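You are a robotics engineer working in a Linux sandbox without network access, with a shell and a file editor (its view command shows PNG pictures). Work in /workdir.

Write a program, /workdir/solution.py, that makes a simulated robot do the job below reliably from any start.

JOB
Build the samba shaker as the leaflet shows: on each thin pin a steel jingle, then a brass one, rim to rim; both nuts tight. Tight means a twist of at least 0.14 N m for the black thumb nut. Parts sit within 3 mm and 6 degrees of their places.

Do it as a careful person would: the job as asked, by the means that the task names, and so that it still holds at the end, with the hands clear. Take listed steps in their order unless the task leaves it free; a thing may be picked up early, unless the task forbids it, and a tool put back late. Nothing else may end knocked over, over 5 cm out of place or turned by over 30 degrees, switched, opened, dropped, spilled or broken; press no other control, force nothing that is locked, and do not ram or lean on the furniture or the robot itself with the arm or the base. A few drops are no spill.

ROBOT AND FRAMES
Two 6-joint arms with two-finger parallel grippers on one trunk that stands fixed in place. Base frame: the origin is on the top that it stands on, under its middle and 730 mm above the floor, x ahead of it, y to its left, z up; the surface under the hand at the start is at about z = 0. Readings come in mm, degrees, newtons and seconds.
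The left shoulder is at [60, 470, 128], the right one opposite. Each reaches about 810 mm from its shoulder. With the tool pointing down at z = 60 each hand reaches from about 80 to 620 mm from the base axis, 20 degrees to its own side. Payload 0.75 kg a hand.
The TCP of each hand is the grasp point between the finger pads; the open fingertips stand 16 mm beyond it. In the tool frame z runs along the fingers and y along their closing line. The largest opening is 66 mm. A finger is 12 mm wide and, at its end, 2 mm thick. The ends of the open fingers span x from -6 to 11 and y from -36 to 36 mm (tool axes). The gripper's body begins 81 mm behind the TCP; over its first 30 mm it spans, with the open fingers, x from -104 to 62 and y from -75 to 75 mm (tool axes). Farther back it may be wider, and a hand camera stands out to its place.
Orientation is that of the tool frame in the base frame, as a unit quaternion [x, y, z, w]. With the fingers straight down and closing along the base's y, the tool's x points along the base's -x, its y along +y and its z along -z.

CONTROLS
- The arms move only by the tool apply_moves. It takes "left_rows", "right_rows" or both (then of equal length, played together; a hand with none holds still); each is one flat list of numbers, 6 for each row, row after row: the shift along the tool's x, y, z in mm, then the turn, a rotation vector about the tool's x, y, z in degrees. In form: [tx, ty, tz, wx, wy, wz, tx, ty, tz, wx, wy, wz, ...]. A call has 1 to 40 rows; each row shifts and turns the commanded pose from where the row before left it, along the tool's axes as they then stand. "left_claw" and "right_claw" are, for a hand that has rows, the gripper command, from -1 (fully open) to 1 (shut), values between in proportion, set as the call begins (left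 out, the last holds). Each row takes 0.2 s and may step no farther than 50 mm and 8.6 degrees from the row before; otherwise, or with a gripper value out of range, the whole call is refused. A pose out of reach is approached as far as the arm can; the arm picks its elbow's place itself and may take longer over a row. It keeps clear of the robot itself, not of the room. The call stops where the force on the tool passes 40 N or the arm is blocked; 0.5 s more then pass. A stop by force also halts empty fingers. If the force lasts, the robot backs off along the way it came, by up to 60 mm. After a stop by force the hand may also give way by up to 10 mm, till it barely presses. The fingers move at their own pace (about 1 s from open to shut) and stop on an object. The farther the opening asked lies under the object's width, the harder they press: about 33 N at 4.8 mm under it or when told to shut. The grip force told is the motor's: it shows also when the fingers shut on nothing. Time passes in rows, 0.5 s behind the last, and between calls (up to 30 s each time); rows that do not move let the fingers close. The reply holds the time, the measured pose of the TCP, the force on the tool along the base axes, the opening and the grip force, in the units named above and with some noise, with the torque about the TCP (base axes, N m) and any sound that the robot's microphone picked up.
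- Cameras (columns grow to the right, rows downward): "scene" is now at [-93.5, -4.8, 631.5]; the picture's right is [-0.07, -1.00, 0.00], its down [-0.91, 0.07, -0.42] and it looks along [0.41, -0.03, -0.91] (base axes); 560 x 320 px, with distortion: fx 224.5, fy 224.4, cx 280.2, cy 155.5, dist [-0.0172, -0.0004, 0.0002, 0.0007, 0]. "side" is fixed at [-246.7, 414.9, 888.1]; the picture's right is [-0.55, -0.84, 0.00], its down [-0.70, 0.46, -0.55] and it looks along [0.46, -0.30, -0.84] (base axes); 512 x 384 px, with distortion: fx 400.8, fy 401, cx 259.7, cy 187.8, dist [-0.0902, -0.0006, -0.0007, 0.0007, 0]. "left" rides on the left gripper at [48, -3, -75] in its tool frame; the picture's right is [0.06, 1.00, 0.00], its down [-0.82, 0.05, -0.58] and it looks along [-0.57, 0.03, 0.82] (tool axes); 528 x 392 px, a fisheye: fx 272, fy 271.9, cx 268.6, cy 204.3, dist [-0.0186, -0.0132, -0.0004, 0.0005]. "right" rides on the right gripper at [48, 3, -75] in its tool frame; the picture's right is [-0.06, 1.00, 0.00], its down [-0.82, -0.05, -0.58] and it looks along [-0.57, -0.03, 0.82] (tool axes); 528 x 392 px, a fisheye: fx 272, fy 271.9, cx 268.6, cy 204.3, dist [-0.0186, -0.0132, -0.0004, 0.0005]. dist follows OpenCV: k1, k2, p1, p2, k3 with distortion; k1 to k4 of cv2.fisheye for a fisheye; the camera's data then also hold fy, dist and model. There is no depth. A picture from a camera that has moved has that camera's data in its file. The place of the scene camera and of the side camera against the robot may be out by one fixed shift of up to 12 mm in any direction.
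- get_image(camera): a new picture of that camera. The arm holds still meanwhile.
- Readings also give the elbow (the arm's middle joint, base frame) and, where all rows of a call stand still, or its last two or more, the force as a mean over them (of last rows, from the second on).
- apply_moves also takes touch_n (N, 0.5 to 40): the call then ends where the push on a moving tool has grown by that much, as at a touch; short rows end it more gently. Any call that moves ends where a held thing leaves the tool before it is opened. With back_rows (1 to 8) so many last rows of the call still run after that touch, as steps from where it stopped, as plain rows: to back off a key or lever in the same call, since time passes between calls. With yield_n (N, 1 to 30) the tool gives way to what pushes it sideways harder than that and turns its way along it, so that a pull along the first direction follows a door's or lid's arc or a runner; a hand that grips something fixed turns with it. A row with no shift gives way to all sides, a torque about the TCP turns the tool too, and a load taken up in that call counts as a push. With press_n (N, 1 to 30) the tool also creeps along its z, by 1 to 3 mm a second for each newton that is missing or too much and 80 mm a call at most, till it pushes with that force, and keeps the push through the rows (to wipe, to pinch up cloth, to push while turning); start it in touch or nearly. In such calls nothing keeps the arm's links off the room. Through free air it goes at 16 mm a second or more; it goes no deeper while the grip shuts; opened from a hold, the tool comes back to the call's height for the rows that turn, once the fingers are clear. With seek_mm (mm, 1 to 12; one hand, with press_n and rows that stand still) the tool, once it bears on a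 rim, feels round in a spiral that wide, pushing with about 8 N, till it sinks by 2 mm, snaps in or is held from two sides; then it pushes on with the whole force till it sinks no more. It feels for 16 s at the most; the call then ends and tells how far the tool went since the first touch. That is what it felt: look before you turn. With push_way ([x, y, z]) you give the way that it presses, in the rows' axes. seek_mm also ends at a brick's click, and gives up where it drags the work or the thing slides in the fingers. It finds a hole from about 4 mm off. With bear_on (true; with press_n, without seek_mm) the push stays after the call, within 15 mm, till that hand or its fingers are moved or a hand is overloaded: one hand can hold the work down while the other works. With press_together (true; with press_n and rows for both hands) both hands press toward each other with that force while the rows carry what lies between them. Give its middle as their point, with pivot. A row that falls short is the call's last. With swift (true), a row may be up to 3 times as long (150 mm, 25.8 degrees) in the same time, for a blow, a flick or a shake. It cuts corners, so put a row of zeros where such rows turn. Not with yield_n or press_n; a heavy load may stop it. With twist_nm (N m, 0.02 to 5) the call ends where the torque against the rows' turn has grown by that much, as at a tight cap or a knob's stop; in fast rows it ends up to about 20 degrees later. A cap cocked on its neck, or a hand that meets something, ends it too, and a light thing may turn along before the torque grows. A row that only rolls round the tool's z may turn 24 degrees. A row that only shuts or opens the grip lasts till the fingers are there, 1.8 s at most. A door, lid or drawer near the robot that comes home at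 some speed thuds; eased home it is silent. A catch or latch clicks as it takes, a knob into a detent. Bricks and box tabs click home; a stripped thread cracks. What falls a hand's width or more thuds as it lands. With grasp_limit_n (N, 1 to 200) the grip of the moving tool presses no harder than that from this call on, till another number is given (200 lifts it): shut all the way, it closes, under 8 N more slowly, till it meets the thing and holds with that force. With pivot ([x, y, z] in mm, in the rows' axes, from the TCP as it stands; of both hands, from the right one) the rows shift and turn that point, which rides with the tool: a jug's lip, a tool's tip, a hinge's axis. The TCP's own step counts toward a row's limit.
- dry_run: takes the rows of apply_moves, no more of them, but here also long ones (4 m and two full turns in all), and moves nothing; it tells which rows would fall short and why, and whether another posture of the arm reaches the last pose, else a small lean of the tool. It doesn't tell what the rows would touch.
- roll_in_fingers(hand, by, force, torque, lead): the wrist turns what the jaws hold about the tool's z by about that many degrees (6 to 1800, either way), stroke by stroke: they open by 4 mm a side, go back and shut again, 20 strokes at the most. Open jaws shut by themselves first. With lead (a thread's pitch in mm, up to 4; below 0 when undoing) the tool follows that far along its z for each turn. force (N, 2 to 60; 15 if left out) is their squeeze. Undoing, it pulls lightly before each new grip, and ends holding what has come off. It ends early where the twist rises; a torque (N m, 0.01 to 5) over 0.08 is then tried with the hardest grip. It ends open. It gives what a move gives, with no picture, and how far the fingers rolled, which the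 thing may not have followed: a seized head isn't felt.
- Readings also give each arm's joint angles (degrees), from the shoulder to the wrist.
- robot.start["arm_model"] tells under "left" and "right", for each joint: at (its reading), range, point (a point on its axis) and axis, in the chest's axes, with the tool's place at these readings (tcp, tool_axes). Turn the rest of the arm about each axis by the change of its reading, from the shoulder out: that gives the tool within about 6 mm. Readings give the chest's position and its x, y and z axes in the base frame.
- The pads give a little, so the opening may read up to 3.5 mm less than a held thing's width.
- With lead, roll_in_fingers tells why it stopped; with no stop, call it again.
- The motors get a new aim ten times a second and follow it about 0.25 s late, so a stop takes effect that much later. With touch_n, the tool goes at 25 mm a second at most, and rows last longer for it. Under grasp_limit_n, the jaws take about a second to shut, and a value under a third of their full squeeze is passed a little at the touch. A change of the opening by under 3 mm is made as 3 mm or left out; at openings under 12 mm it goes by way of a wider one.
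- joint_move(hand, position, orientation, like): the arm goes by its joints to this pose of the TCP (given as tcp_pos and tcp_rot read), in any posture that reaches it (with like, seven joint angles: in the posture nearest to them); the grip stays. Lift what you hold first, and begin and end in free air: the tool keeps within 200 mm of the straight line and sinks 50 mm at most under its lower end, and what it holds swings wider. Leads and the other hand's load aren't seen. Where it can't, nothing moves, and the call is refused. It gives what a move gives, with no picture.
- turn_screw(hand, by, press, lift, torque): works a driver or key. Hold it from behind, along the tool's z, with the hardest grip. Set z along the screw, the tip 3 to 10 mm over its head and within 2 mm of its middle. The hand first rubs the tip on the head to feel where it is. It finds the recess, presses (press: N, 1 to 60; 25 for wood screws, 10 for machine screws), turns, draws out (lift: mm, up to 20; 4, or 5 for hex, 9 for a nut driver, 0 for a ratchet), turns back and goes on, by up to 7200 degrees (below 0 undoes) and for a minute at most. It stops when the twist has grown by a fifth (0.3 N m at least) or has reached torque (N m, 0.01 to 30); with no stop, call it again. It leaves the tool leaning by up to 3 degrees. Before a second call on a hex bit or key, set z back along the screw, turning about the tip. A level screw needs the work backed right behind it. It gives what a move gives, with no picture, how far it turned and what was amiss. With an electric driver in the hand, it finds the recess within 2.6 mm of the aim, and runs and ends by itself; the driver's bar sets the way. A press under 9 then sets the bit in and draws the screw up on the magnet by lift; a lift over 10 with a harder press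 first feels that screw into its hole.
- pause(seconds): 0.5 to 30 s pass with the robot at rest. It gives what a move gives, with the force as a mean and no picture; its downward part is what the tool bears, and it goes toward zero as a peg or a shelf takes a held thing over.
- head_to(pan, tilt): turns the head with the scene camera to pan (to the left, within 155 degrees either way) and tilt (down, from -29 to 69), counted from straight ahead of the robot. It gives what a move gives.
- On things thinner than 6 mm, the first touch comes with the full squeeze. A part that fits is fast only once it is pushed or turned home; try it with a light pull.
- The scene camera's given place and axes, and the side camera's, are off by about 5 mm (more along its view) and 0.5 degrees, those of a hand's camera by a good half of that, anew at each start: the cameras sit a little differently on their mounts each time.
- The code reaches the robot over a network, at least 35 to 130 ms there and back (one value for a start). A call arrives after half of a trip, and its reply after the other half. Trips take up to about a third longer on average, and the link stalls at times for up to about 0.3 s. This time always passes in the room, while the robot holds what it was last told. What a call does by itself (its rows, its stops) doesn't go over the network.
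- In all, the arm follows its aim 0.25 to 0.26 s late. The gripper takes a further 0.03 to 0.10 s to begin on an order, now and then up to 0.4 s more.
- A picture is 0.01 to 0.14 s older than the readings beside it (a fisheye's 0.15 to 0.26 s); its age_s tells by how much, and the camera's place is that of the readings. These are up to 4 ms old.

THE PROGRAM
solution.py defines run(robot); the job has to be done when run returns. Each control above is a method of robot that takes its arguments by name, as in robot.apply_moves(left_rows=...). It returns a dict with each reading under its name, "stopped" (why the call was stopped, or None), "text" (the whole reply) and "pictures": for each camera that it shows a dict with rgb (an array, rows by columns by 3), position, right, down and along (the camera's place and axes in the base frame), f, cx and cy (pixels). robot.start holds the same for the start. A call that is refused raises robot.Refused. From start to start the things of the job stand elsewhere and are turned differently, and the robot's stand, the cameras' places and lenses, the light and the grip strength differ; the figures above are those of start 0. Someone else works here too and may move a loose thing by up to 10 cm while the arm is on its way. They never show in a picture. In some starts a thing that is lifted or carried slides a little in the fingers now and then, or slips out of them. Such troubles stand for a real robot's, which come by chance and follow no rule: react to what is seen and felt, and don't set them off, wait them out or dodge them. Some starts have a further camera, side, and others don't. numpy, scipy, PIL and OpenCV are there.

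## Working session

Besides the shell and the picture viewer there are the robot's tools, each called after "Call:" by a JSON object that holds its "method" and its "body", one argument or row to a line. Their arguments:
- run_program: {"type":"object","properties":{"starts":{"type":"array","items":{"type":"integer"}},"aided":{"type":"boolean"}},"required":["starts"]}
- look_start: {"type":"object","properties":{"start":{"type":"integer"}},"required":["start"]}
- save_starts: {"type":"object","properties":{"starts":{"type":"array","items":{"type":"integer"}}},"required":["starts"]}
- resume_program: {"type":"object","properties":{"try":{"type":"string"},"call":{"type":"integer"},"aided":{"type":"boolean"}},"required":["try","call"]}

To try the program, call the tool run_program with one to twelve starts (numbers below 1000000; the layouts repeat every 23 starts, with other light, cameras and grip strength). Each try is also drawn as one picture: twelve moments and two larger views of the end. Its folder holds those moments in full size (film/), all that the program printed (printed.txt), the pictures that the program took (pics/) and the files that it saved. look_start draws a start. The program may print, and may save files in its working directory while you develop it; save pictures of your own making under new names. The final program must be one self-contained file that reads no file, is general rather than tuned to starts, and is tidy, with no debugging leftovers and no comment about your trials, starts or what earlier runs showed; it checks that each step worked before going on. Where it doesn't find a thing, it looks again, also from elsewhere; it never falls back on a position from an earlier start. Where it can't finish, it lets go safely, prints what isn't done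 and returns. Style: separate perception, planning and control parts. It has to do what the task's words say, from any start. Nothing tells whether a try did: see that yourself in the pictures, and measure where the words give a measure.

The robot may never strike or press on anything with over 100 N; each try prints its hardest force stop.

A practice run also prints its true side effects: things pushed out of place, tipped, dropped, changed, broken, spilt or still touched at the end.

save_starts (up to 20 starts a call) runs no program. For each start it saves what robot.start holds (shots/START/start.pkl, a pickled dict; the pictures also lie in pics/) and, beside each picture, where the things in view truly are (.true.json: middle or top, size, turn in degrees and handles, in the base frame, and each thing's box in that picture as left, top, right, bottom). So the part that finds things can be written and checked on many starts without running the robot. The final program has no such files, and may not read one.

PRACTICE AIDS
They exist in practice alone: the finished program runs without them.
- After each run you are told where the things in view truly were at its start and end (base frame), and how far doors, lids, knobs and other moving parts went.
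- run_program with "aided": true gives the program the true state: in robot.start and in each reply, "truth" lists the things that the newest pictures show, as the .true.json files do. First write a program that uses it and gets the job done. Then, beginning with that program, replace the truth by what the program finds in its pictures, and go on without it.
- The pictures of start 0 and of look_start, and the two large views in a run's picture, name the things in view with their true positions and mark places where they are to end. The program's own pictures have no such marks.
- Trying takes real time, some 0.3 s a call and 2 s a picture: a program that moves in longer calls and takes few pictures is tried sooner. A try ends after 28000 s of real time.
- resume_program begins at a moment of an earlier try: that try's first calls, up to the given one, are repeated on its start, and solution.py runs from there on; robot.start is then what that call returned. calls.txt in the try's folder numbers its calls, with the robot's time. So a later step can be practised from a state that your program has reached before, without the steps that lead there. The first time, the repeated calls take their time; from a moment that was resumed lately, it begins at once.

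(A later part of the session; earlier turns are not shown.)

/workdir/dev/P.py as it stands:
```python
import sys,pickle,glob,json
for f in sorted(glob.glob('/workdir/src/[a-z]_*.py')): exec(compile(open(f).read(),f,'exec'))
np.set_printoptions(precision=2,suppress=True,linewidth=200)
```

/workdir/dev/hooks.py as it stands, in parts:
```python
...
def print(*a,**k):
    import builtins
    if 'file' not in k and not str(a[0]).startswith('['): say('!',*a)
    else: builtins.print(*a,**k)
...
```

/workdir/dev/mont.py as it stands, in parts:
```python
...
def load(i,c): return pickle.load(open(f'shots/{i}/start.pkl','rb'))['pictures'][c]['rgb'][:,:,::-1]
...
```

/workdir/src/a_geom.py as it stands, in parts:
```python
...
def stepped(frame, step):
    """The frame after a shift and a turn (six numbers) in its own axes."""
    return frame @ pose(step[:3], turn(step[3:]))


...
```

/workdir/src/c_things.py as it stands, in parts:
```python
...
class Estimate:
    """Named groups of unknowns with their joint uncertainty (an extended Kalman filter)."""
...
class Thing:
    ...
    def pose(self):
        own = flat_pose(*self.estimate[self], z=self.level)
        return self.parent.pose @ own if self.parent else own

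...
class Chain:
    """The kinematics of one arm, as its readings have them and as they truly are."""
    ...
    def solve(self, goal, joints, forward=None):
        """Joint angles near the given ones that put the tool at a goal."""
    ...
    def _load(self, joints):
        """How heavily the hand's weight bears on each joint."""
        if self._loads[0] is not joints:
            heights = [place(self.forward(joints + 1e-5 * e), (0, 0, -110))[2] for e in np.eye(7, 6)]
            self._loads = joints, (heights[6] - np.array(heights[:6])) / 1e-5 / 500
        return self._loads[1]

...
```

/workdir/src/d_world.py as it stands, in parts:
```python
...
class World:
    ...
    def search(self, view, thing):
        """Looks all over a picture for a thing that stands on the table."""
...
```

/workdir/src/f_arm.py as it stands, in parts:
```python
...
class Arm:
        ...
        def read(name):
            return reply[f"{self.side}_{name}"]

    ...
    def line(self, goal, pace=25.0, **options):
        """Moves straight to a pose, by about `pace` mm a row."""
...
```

View /workdir/view/m1.png

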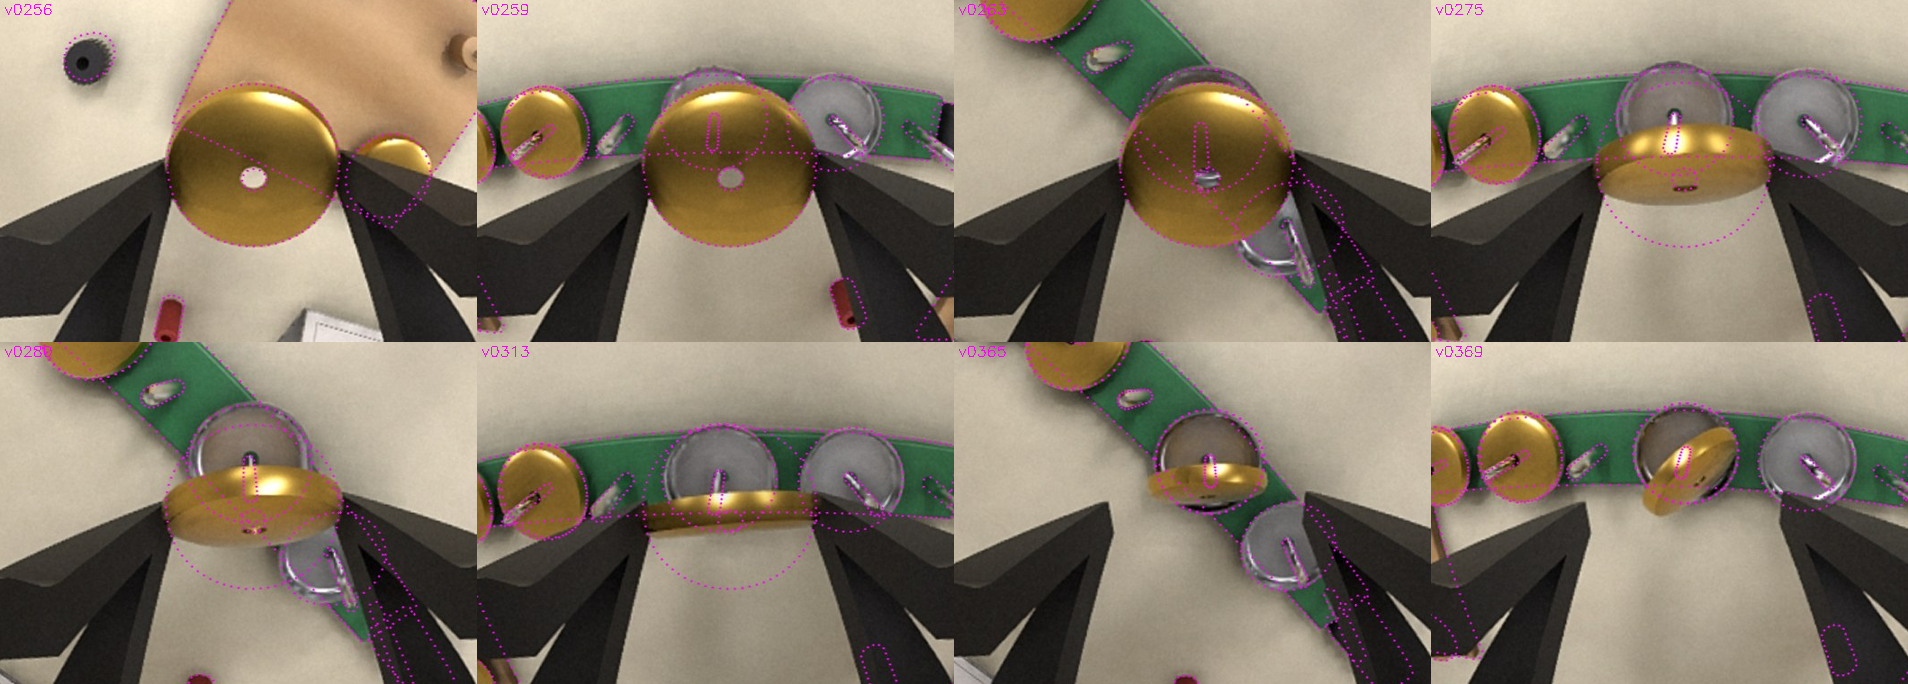

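```bash
cd /workdir && cat > dev/ins.py <<'E'
"""ins.py runs: every insertion"""
import sys,re,numpy as np
def vec(s): return np.array([float(x) for x in s.split()])
for run in sys.argv[1:]:
    plan=None; last=None; hold=None
    for l in open(run+'/log.txt'):
        if 'PLAN' in l:
            m=re.search(r't=\d+ (\w+) .*?at (\S+) mm.* cost \S+ (\w+) tilt (\d+).* head (\S+) (\S+) to \[(.*)\]',l); plan=m.groups() if m else None
        if 'settle' in l: last=re.search(r'settle (\w+) (\d+) \[(.*?)\]',l).groups()
        if 'hold' in l: hold=l.split('hold')[1].split(']')[0]+']'
        if 'creep' in l and plan:
            m=re.search(r'\[(\d+)\] +creep \[(.*?)\].* F \[(.*?)\]',l); c=vec(m[2]); to=vec(plan[6]); sh=np.array([60,470 if plan[2]=='left' else -470])
            u=to[:2]-sh; r=np.linalg.norm(u); u/=r; rt=lambda v:'%4.1f %4.1f %4.1f'%(v[:2]@u,u[0]*v[1]-u[1]*v[0],v[2])
            print(run[5:],m[1].rjust(4),plan[0][:5].ljust(5),plan[1].rjust(4),plan[2][0],'t%2s'%plan[3],'r%d'%r,'n%s'%last[1],'settle',rt(vec(last[2])),'creep',rt(c),'F%4.1f'%vec(m[3])[2],'MISS' if c[2]>3 else '',hold if c[2]>3 else '')
E
python3 dev/ins.py runs/009_start0 runs/018_start1 runs/018_start2 runs/018_start3
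```

```text
018_start1   56 steel  -95 l t25 r644 n2 settle -0.2  0.4 -1.0 creep  0.0  0.1  0.1 F 2.3  
018_start1   96 steel  -40 l t13 r594 n6 settle -0.2 -0.0  0.7 creep -0.3  0.6  4.3 F-0.6 MISS  0.59/0.58 [ 4.9 -0.1 14.8]
018_start2   57 steel  -95 l t25 r630 n1 settle -0.5  0.1  0.9 creep  0.6  0.5  1.0 F 1.5  
018_start2   84 steel  -40 l t 7 r579 n2 settle -0.6  0.2 -1.5 creep  2.0 -0.9  8.4 F 5.2 MISS  0.50/0.45 [ 3.5  0.2 15.2]
018_start2  112 steel  +40 l t 0 r505 n1 settle -0.1  0.4  0.4 creep -0.9  0.6 -1.8 F 1.2  
018_start2  139 steel  +95 l t 0 r453 n1 settle -0.2  0.3 -0.2 creep -2.3  0.2 -1.7 F 0.4  
018_start2  169 brass  -95 r t 0 r358 n1 settle -0.4  0.1 -0.0 creep  0.4 -0.7  0.3 F 1.7  
018_start2  199 brass  -40 r t 0 r407 n2 settle  0.1  0.2 -1.5 creep -0.9 -0.5  0.6 F 0.9  
018_start2  228 brass  +40 r t 0 r483 n3 settle -0.1 -0.3 -0.3 creep -0.0 -0.2  2.4 F 0.9  
018_start2  256 brass  +95 r t 0 r536 n1 settle -0.2  0.3  0.1 creep -0.3 -0.5 -0.6 F 2.0  
018_start2  318 space   +0 l t 0 r542 n2 settle -0.1  0.3  0.5 creep -1.4  0.1 -3.0 F 0.4  
018_start2  352 space -135 r t 0 r322 n2 settle  0.2  0.5 -0.8 creep -0.1  0.4 -0.2 F 1.9  
018_start2  379 space +135 r t 7 r577 n2 settle -0.2 -0.3  0.4 creep  0.9  0.7  5.5 F 0.3 MISS  1.00/1.00 [ 6.1 -0.1 31. ]
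018_start2  419 rail    +0 r t 0 r450 n2 settle  0.3 -0.1 -1.2 creep  0.9  0.4  8.2 F10.3 MISS  0.89/0.89 [ 4.1  0.1 16.1]
018_start2  449 thumb -135 r t 0 r329 n2 settle  0.4 -0.0  0.6 creep -0.4  0.3  0.5 F 1.8  
018_start2  575 thumb +135 l t 0 r407 n1 settle  0.1 -0.4 -0.2 creep -1.5  0.3 -0.5 F 3.9  
018_start3   61 steel  -95 l t13 r596 n6 settle  0.2  0.3  1.1 creep  0.1 -0.5  2.7 F-0.4  
018_start3   98 steel  -40 l t 7 r557 n8 settle -0.9  0.4  0.5 creep -0.6 -0.3  0.3 F 1.3  
018_start3  136 steel  +40 l t 0 r484 n4 settle -0.2  0.2 -1.9 creep  2.1 -0.5  7.1 F 1.9 MISS  0.47/0.55 [ 3.9  0.  15.8]
018_start3  167 steel  +95 l t 0 r437 n4 settle -0.2  0.3 -1.3 creep  0.8 -0.2  2.6 F 2.4  
018_start3  198 brass  -95 r t 0 r419 n5 settle -0.4 -0.3  1.4 creep  1.6 -0.1  2.2 F 2.3  
018_start3  226 brass  -40 r t 0 r470 n3 settle -0.0 -0.2 -2.0 creep  1.8  0.6  5.3 F 1.3 MISS  0.92/0.92 [ 3.8 -0.  12.7]
018_start3  268 brass  +40 r t 0 r546 n4 settle -0.4  0.4 -0.9 creep  3.4 -0.3 10.1 F 5.2 MISS  0.90/0.90 [ 5.3 -0.1 12.9]
018_start3  287 brass  +40 r t 0 r546 n6 settle -0.4  0.3 -0.9 creep  1.8  0.8  7.0 F 0.5 MISS  0.05/0.24 [ 5.3 -0.1 12.9]
018_start3  306 brass  +40 r t 0 r546 n3 settle -0.6 -0.0 -0.3 creep  2.2 -0.7  4.9 F 2.1 MISS  0.03/0.17 [ 5.3 -0.1 12.9]
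018_start3  327 brass  +40 r t 0 r546 n8 settle  2.6  1.4  2.2 creep -1.0 -0.7  6.6 F 3.2 MISS  0.00/0.00 [ 5.3 -0.1 12.9]
018_start3  343 brass  +40 r t 0 r546 n1 settle  0.0  0.2 -0.3 creep -0.1 -0.1  6.5 F 9.0 MISS  0.00/0.03 [ 5.3 -0.1 12.9]
018_start3  358 brass  +40 r t 0 r546 n3 settle  0.1  0.2 -1.7 creep  0.3 -1.2  5.8 F 1.9 MISS  0.00/0.02 [ 5.3 -0.1 12.9]
```

```bash
cd /workdir && cat dev/jt.py; python3 dev/jt.py runs/018_start3 left 128-139; python3 dev/jt.py runs/018_start3 right 218-229;  python3 dev/jt.py runs/018_start3 right 260-268
```

```text
exec(open('dev/P.py').read())
L=pickle.load(open(sys.argv[1]+'/log.pkl','rb')); h=sys.argv[2]; rng=[tuple(map(int,a.split('-'))) for a in sys.argv[3:]]
st=L['start'] if 'arm_model' in L['start'] else pickle.load(open('shots/0/start.pkl','rb'))
C=Chain(Estimate(),st,h); q0=None; T=None; c0=None
for n,nm,kw,r in L['log']:
    if h+'_tcp_pos' not in r: continue
    q=C.solve(pose(r[h+'_tcp_pos'],Rotation.from_quat(r[h+'_tcp_rot']).as_matrix()),np.radians(r[h+'_joint angles'])[Chain.JOINTS])
    if nm=='joint_move' and kw['hand']==h: T=pose(kw['position'],Rotation.from_quat(kw['orientation']).as_matrix())
    if T is None: continue
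    rows=np.array(kw.get(h+'_rows',[])).reshape(-1,6)*np.r_[1,1,1,[np.pi/180]*3]
    for w in rows: T=stepped(T,w)
    if any(a-1<=n<=b for a,b in rng):
        c=C.solve(T,q)
        if any(a<=n<=b for a,b in rng): print(n,nm[:5],len(rows),'dcmd',np.degrees(c-c0)[:5],'got',np.degrees(q-q0)[:5],'err',np.degrees(c-q)[:5],np.round(r[h+'_contact_force']))
        q0,c0=q,c
219 apply 9 dcmd [-0.95  0.36 -0.32  0.03  0.23] got [-0.39  0.15 -0.09 -0.26 -0.27] err [-0.35 -0.13 -1.17  0.07  0.15] [-2. -4. -0.]
220 apply 3 dcmd [-0.    1.86  3.91  0.31 -4.7 ] got [-0.01  1.85  3.15  0.18 -4.58] err [-0.34 -0.12 -0.41  0.2   0.04] [-0.  1.  3.]
221 pause 0 dcmd [ 0. -0.  0.  0. -0.] got [-0.03  0.23 -0.05  0.14  0.15] err [-0.31 -0.36 -0.36  0.06 -0.11] [-2. -1.  1.]
223 apply 1 dcmd [ 0.55  0.51 -0.05  0.14 -0.18] got [ 0.01  0.54  0.    0.12 -0.04] err [ 0.22 -0.39 -0.41  0.08 -0.24] [-1. -1.  0.]
224 apply 1 dcmd [-0.61 -1.26 -0.    0.   -0.28] got [-0.03 -0.02  0.02  0.09 -0.08] err [-0.36 -1.64 -0.43 -0.01 -0.44] [-1. -0. -2.]
225 apply 1 dcmd [-0.06 -0.26  0.    0.   -0.23] got [ 0.01  0.02 -0.08 -0.24 -0.2 ] err [-0.43 -1.92 -0.35  0.22 -0.47] [ 2.  4. -2.]
226 apply 4 dcmd [ 0.59  2.33  0.   -0.   -0.51] got [-0.09  0.59  0.15  0.45 -0.95] err [ 0.25 -0.19 -0.5  -0.23 -0.02] [-1. -1.  1.]
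227 apply 2 dcmd [-0.  0. -0.  0.  0.] got [-0.02  1.85  0.83 -0.12 -2.61] err [ 0.27 -2.04 -1.33 -0.1   2.59] [-1.  0.  8.]
228 apply 1 dcmd [-0. -0.  0.  0. -0.] got [-0.02  0.18  0.04 -0.19 -0.08] err [ 0.29 -2.22 -1.37  0.09  2.66] [-1.  1.  2.]
229 apply 3 dcmd [-0.55 -4.22 -8.89 -0.57 11.68] got [-0.62 -3.43 -7.19 -0.31 11.08] err [ 0.36 -3.01 -3.07 -0.17  3.27] [-0. -0. -3.]Traceback (most recent call last):
  File "/workdir/dev/jt.py", line 14, in <module>
    if any(a<=n<=b for a,b in rng): print(n,nm[:5],len(rows),'dcmd',np.degrees(c-c0)[:5],'got',np.degrees(q-q0)[:5],'err',np.degrees(c-q)[:5],np.round(r[h+'_contact_force']))
                                                                               ~^~~
TypeError: unsupported operand type(s) for -: 'float' and 'NoneType'
Traceback (most recent call last):
  File "/workdir/dev/jt.py", line 14, in <module>
    if any(a<=n<=b for a,b in rng): print(n,nm[:5],len(rows),'dcmd',np.degrees(c-c0)[:5],'got',np.degrees(q-q0)[:5],'err',np.degrees(c-q)[:5],np.round(r[h+'_contact_force']))
                                                                               ~^~~
TypeError: unsupported operand type(s) for -: 'float' and 'NoneType'
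```

```bash
cd /workdir && cat > dev/jdata.py <<'E'
exec(open('dev/P.py').read())
def jdata(run,h):
    L=pickle.load(open(run+'/log.pkl','rb'))
    st=L['start'] if 'arm_model' in L['start'] else pickle.load(open('shots/0/start.pkl','rb'))
    C=Chain(Estimate(),st,h); T=None; out=[]; prev=None
    for n,nm,kw,r in L['log']:
        if h+'_tcp_pos' not in r: continue
        mine=h+'_rows' in kw or kw.get('hand')==h
        q=C.solve(pose(r[h+'_tcp_pos'],Rotation.from_quat(r[h+'_tcp_rot']).as_matrix()),np.radians(r[h+'_joint angles'])[Chain.JOINTS])
        if nm=='joint_move' and mine: T=pose(kw['position'],Rotation.from_quat(kw['orientation']).as_matrix()); prev=None
        if mine and ('press_n' in kw or r.get('stopped')): T=None
        if T is None: continue
        rows=np.array(kw.get(h+'_rows',[])).reshape(-1,6)*np.r_[1,1,1,[np.pi/180]*3]
        T0=T
        for w in rows: T0=T; T=stepped(T,w)
        c=C.solve(T,q); c1=C.solve(T0,c)
        if prev is not None: out.append(dict(n=n,nm=nm,rows=len(rows),dc=np.degrees(c-prev[0]),last=np.degrees(c-c1),dq=np.degrees(q-prev[1]),e=np.degrees(c-q),q=q,load=C._load(q),z=T[2,3],F=r[h+'_contact_force']))
        prev=(c,q)
    return out
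if __name__=='__main__':
  for run in sys.argv[1:]:
    for h in ('left','right'):
        D=jdata(run,h); s=''
        for j in range(5):
            d=[x for x in D if x['rows'] and abs(x['dq'][j])>0.4 and x['dq'][j]*x['last'][j]>0 and abs(x['last'][j])>0.2]
            if len(d)<8: continue
            sg=np.array([np.sign(x['dq'][j]) for x in d]); e=np.array([x['e'][j] for x in d]); ld=np.array([x['load'] for x in d])
            A=np.c_[np.ones(len(d)),sg,ld[:,j] if j in(1,2) else 0*sg, sg*(abs(ld[:,j])-abs(ld[:,j]).mean()) if j in(1,2) else 0*sg]; k=np.linalg.lstsq(A,e,rcond=None)[0]
            s+=' | j%d n%d c%.2f P%.2f'%(j,len(d),k[0],k[1])+(' g%.2f Pg%.2f'%tuple(k[2:]) if j in(1,2) else '')+' sd%.2f'%(e-A@k).std()
        print(run[5:],h[0],s)
E
python3 dev/jdata.py runs/009_start0 runs/018_start1 runs/018_start2 runs/018_start3
```

```text
009_start0 l  | j0 n29 c0.00 P0.36 sd0.23 | j1 n82 c0.11 P0.65 g-1.32 Pg0.51 sd0.25 | j2 n74 c-0.59 P0.47 g0.27 Pg-1.37 sd0.30 | j4 n80 c-0.15 P0.10 sd0.31
009_start0 r  | j0 n16 c0.00 P0.30 sd0.23 | j1 n55 c0.02 P0.58 g-0.77 Pg0.59 sd0.20 | j2 n79 c4.73 P0.44 g-9.78 Pg2.64 sd0.43 | j4 n71 c-0.17 P0.21 sd0.34
018_start1 l  | j0 n25 c-0.17 P0.16 sd0.22 | j1 n50 c0.33 P0.74 g-1.53 Pg0.53 sd0.17 | j2 n51 c-0.71 P0.59 g0.23 Pg2.87 sd0.25 | j4 n48 c-0.09 P0.20 sd0.26
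018_start1 r 
018_start2 l  | j0 n37 c11.04 P-10.46 sd32.12 | j1 n91 c5.56 P-0.52 g-5.42 Pg10.05 sd13.02 | j2 n80 c-71.11 P6.17 g119.52 Pg-159.79 sd14.15 | j3 n10 c-1.39 P-0.88 sd1.91 | j4 n94 c-0.08 P1.85 sd6.97
018_start2 r  | j0 n50 c-0.05 P0.38 sd0.19 | j1 n130 c0.27 P0.54 g-1.46 Pg0.69 sd0.15 | j2 n110 c0.27 P0.46 g-1.43 Pg1.05 sd0.20 | j3 n11 c0.04 P0.29 sd0.12 | j4 n131 c-0.05 P0.21 sd0.24
018_start3 l  | j0 n13 c-0.03 P0.18 sd0.16 | j1 n44 c0.47 P0.68 g-1.74 Pg0.68 sd0.14 | j2 n37 c-0.19 P0.62 g-0.46 Pg3.21 sd0.24 | j4 n52 c-0.07 P0.19 sd0.23
018_start3 r  | j0 n16 c-0.08 P0.20 sd0.18 | j1 n53 c0.07 P0.70 g-1.14 Pg0.83 sd0.18 | j2 n51 c2.88 P0.43 g-6.20 Pg2.17 sd0.27 | j4 n63 c-0.02 P0.10 sd0.27
```

```bash
cd /workdir && cat > dev/jplot.py <<'E'
__name__='x'
exec(open('dev/jdata.py').read())
runs=[('runs/009_start0','left'),('runs/009_start0','right'),('runs/018_start1','left'),('runs/018_start2','right'),('runs/018_start3','left'),('runs/018_start3','right')]
cols=[(255,0,0),(0,160,0),(0,0,255),(200,0,200),(0,160,200),(0,0,0)]
im=np.full((420*2,420*3,3),255,np.uint8)
for (run,h),col in zip(runs,cols):
    D=jdata(run,h)
    for j in range(5):
        big=[x for x in D if x['rows'] and abs(x['dq'][j])>0.4 and x['dq'][j]*x['last'][j]>0 and abs(x['last'][j])>0.2]
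        if len(big)>8:
            A=np.array([[1,np.sign(x['dq'][j]),x['load'][j]*(j==1)] for x in big]); k=np.linalg.lstsq(A,[x['e'][j] for x in big],rcond=None)[0]
        else: k=np.zeros(3)
        ox,oy=420*(j%3)+210,420*(j//3)+210
        cv2.line(im,(ox-200,oy),(ox+200,oy),(180,)*3); cv2.line(im,(ox,oy-200),(ox,oy+200),(180,)*3); cv2.line(im,(ox-200,oy+200),(ox+200,oy-200),(200,)*3); cv2.putText(im,'j%d'%j,(ox-200,oy-190),0,.6,(0,0,0))
        s=100 if j in(1,2) else 160
        for t in(-1,-.5,.5,1): cv2.line(im,(int(ox+s*t),oy-4),(int(ox+s*t),oy+4),(0,0,0)); cv2.line(im,(ox-4,int(oy+s*t)),(ox+4,int(oy+s*t)),(0,0,0))
        for x in D:
            if x['rows'] and abs(x['dc'][:5]).max()<3.5 and abs(x['F'][2])<4.5 and x['z']<110:
                c=k[0]+k[2]*x['load'][j]; a=x['e'][j]+x['dq'][j]-c; b=x['e'][j]-c
                if abs(a)*s<205 and abs(b)*s<205: cv2.circle(im,(int(ox+s*a),int(oy-s*b)),2,col,-1)
cv2.imwrite('view/m1.png',im)
E
python3 dev/jplot.py
```

```text
(no output)
```

View /workdir/view/m1.png

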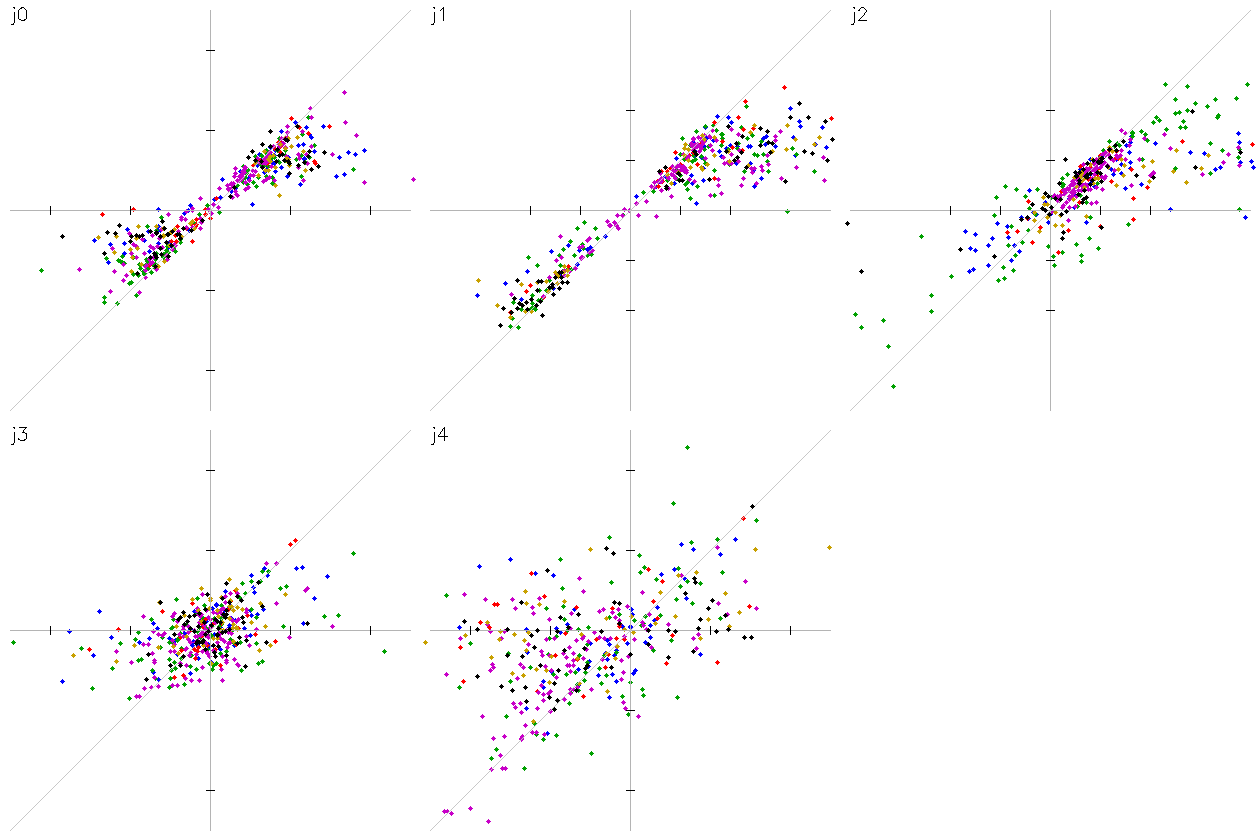

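```bash
cd /workdir && wc -l src/*.py && cat src/a_geom.py src/f_arm.py
```

```text
   76 src/a_geom.py
  307 src/b_picture.py
  228 src/c_things.py
  247 src/d_world.py
  212 src/e_plan.py
  168 src/f_arm.py
  335 src/g_bench.py
   97 src/h_job.py
 1670 total
import itertools

import cv2
import numpy as np
from scipy.spatial.transform import Rotation

# ======================================================================================
# GEOMETRY: poses are 4 x 4 matrices, lengths are in mm
# ======================================================================================

UP = np.array([0.0, 0.0, 1.0])


def pose(position=(0, 0, 0), rotation=np.eye(3)):
    result = np.eye(4)
    result[:3, :3], result[:3, 3] = rotation, position
    return result


def turn(vector):
    """Rotation matrix of a rotation vector in radians."""
    return cv2.Rodrigues(np.asarray(vector, float))[0]


def turn_vector(rotation):
    return Rotation.from_matrix(rotation).as_rotvec()


def flat_pose(x, y, yaw=0.0, z=0.0):
    return pose((x, y, z), turn(UP * yaw))


def yaw_of(frame):
    return float(np.arctan2(frame[1, 0], frame[0, 0]))


def inverse(frame):
    return pose(-frame[:3, :3].T @ frame[:3, 3], frame[:3, :3].T)


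def place(frame, points):
    """Points given in a frame, expressed in that frame's parent."""
    return np.asarray(points, float) @ frame[:3, :3].T + frame[:3, 3]


def shifted(frame, shift):
    return pose(frame[:3, 3] + shift, frame[:3, :3])


def stepped(frame, step):
    """The frame after a shift and a turn (six numbers) in its own axes."""
    return frame @ pose(step[:3], turn(step[3:]))


def step_between(a, b):
    relative = inverse(a) @ b
    return np.r_[relative[:3, 3], turn_vector(relative[:3, :3])]


def unit(vectors):
    vectors = np.asarray(vectors, float)
    return vectors / (np.linalg.norm(vectors, axis=-1, keepdims=True) + 1e-12)


def wrapped(angle, period=2 * np.pi):
    return (angle + period / 2) % period - period / 2


def angle_between(a, b):
    return float(np.degrees(np.arccos(np.clip(unit(a) @ unit(b), -1, 1))))


def nearest_rotation(matrix):
    u, _, vt = np.linalg.svd(matrix)
    return u @ vt



# ======================================================================================
# CONTROL: one arm, moved in its true pose with the joints' friction made up for
# ======================================================================================


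class Mishap(Exception):
    """Something went otherwise than planned; the step can be tried again."""


class Unfinished(Exception):
    """A step of the job that can't be done."""


class Arm:
    PLAY = np.radians([0.28, 0.5, 0.45, 0.15, 0.15, 0.35])

    def __init__(self, robot, side, estimate):
        self.robot, self.side, self.estimate = robot, side, estimate
        self.chain = Chain(estimate, robot.start, side)
        self.eye = None
        self.load, self.hold = None, None
        self.note(robot.start)
        self.command, self.lead, self.slack = self.joints, np.zeros(6), np.zeros(6)
        self.in_step = False

    def note(self, reply):
        """Takes the readings of a reply."""
        def read(name):
            return reply[f"{self.side}_{name}"]

        self.reading = pose(read("tcp_pos"), Rotation.from_quat(read("tcp_rot")).as_matrix())
        self.joints = self.chain.solve(self.reading, np.radians(read("joint angles"))[Chain.JOINTS])
        self.opening, self.force, self.twist = read("grip_width"), np.array(read("contact_force")), read("moment")[2]
        self.reply = reply
        return reply

    @property
    def tool(self):
        return self.chain.true_tool(self.joints)

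    @property
    def load_pose(self):
        return self.tool @ self.hold

    def look(self):
        """A view from the hand's camera, taken once the arm has come to rest."""
        self.note(self.robot.pause(seconds=0.5))
        data = self.robot.get_image(camera=self.side)["pictures"][self.side]
        if self.eye is None:
            self.eye = HandEye(self.estimate, self.chain, self.side, self.reading, data)
        view = self.eye.view(data, self.joints, self.opening)
        if self.load is None and self.opening > 30:
            self.eye.measure_fingers(view, self.opening)
        return view

    def send(self, rows, opening=None, **options):
        options[f"{self.side}_rows"] = [float(v) for row in rows for v in np.r_[row[:3], np.degrees(row[3:])]]
        if opening is not None:
            options[f"{self.side}_claw"] = float(np.clip(1 - opening / 33, -1, 1))
        try:
            return self.note(self.robot.apply_moves(**options))
        except self.robot.Refused as refusal:
            self.lose_step()
            raise Mishap(refusal) from None

    def drive(self, postures, free=True, **options):
        """Moves through postures; `free` tells that nothing is touched on the way."""
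        rows, last = [], self.joints
        for joints in postures:
            self.slack = np.where(abs(joints - last) > 1e-4, np.sign(joints - last) * self.PLAY, self.slack)
            command, last = joints + self.lead + self.slack, joints
            step = step_between(self.chain.forward(self.command), self.chain.forward(command))
            count = int(max(np.linalg.norm(step[:3]) / 45, np.linalg.norm(step[3:]) / 0.135)) + 1
            tools = [self.chain.forward(c) for c in np.linspace(self.command, command, count + 1)]
            rows += [step_between(a, b) for a, b in zip(tools, tools[1:])]
            self.command = command
        for first in range(0, len(rows), 40):
            reply = self.send(rows[first:first + 40], **options)
            if reply["stopped"]:
                self.lose_step()
                raise Mishap(reply["stopped"])
        if free:
            self.lead = np.clip(self.command - self.joints - self.slack, -0.04, 0.04)

    def lose_step(self):
        """Notes that the robot has changed the commanded pose by itself."""
        self.command, self.in_step = self.joints + self.lead + self.slack, False

    def regain_step(self):
        """Sets the commanded pose anew, in free air."""
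        if not self.in_step:
            self.command, self.lead, self.slack = self.joints, np.zeros(6), np.zeros(6)
            tool = self.chain.forward(self.command)
            self.note(self.robot.joint_move(hand=self.side, position=[float(v) for v in tool[:3, 3]],
                                            orientation=[float(v) for v in Rotation.from_matrix(tool[:3, :3]).as_quat()]))
            self.lead, self.in_step = self.command - self.joints, True

    def line(self, goal, pace=25.0, **options):
        """Moves straight to a pose, by about `pace` mm a row."""
        start, joints, postures = self.tool, self.joints, []
        step = step_between(start, goal)
        count = int(max(np.linalg.norm(step[:3]) / pace, np.linalg.norm(step[3:]) / 0.1)) + 1
        for share in np.arange(1, count + 1) / count:
            joints = self.chain.solve(stepped(start, share * step), joints, self.chain.true_tool)
            postures.append(joints)
        self.drive(postures, **options)

    def travel(self, room, goal, **options):
        """Rises clear of the things on the table and swings round to a pose."""
        self.rise()
        points = hand_points(self.opening)
        if self.load is not None:
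            points = np.vstack([points, place(self.hold, self.load.kind.shape.vertices[::4])])
        self.drive(plan_route(self.chain, room, self.joints, goal, points), **options)

    def rise(self):
        above = carry_pose(self.tool, self.load and self.load.kind, self.hold)
        if above[2, 3] > self.tool[2, 3] + 6:
            self.line(above)
        self.regain_step()

    def creep(self, goal, point, pace=3.0, **options):
        """Brings a point of the tool to its place in a goal pose close by, sparing the sticky elbow."""
        start, postures = place(self.tool, point), [self.joints]
        way = place(goal, point) - start
        count = int(np.linalg.norm(way) / pace) + 1
        for share in np.arange(1, count + 1) / count:
            postures.append(self.chain.aim_point(postures[-1], point, start + share * way, goal))
        self.drive(postures[1:], **options)

    def settle(self, goal, point, tolerance=0.6, height_tolerance=2.0, yaw_tolerance=0.03, tries=8):
        """Works a point of the tool onto its place in a goal pose; what is near enough is left alone."""
        for _ in range(tries):
            tool = self.tool
            miss, yaw = place(goal, point) - place(tool, point), turn_vector(goal[:3, :3] @ tool[:3, :3].T)[2]
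            level, square = abs(miss[2]) < height_tolerance, abs(yaw) < yaw_tolerance
            if np.hypot(*miss[:2]) < tolerance and level and square:
                return True
            change = self.chain.aim_point(self.joints, point, place(goal, point) - UP * miss[2] * level, goal) - self.joints
            change *= (np.hypot(*miss[:2]) > tolerance / 2, not level, 0, 0, 1, not square)
            self.drive([self.joints + change])
        return False

    def seek(self, width):
        """Feels round for the hole under a held part that bears on a pin, and pushes it home."""
        self.send([np.zeros(6)] * 2, press_n=4, seek_mm=width, push_way=[float(v) for v in -self.tool[2, :3]])
        self.lose_step()

    def roll(self, angle, pace=0.4, descent=0.0, **options):
        """Rolls the hand about its own axis, by at most `pace` a row; tells whether a twist stopped it."""
        count = int(abs(angle) / pace) + 1
        reply = self.send([np.r_[0, 0, descent, 0, 0, angle] / count] * count, **options)
        lower = self.chain.forward(self.command) @ pose(UP * descent)
        self.command = self.chain.solve(lower, self.command) + angle * self.chain.roll
        if reply["stopped"]:
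            self.lose_step()
            if "torque" not in reply["stopped"]:
                raise Mishap(reply["stopped"])
        return bool(reply["stopped"])

    def grips(self, width):
        """Whether the shut fingers stand apart as they do on a thing of that width."""
        return abs(self.opening - width + 1.5) < 3.5

    def set_opening(self, opening, **options):
        self.send([np.zeros(6)], opening, **options)
```

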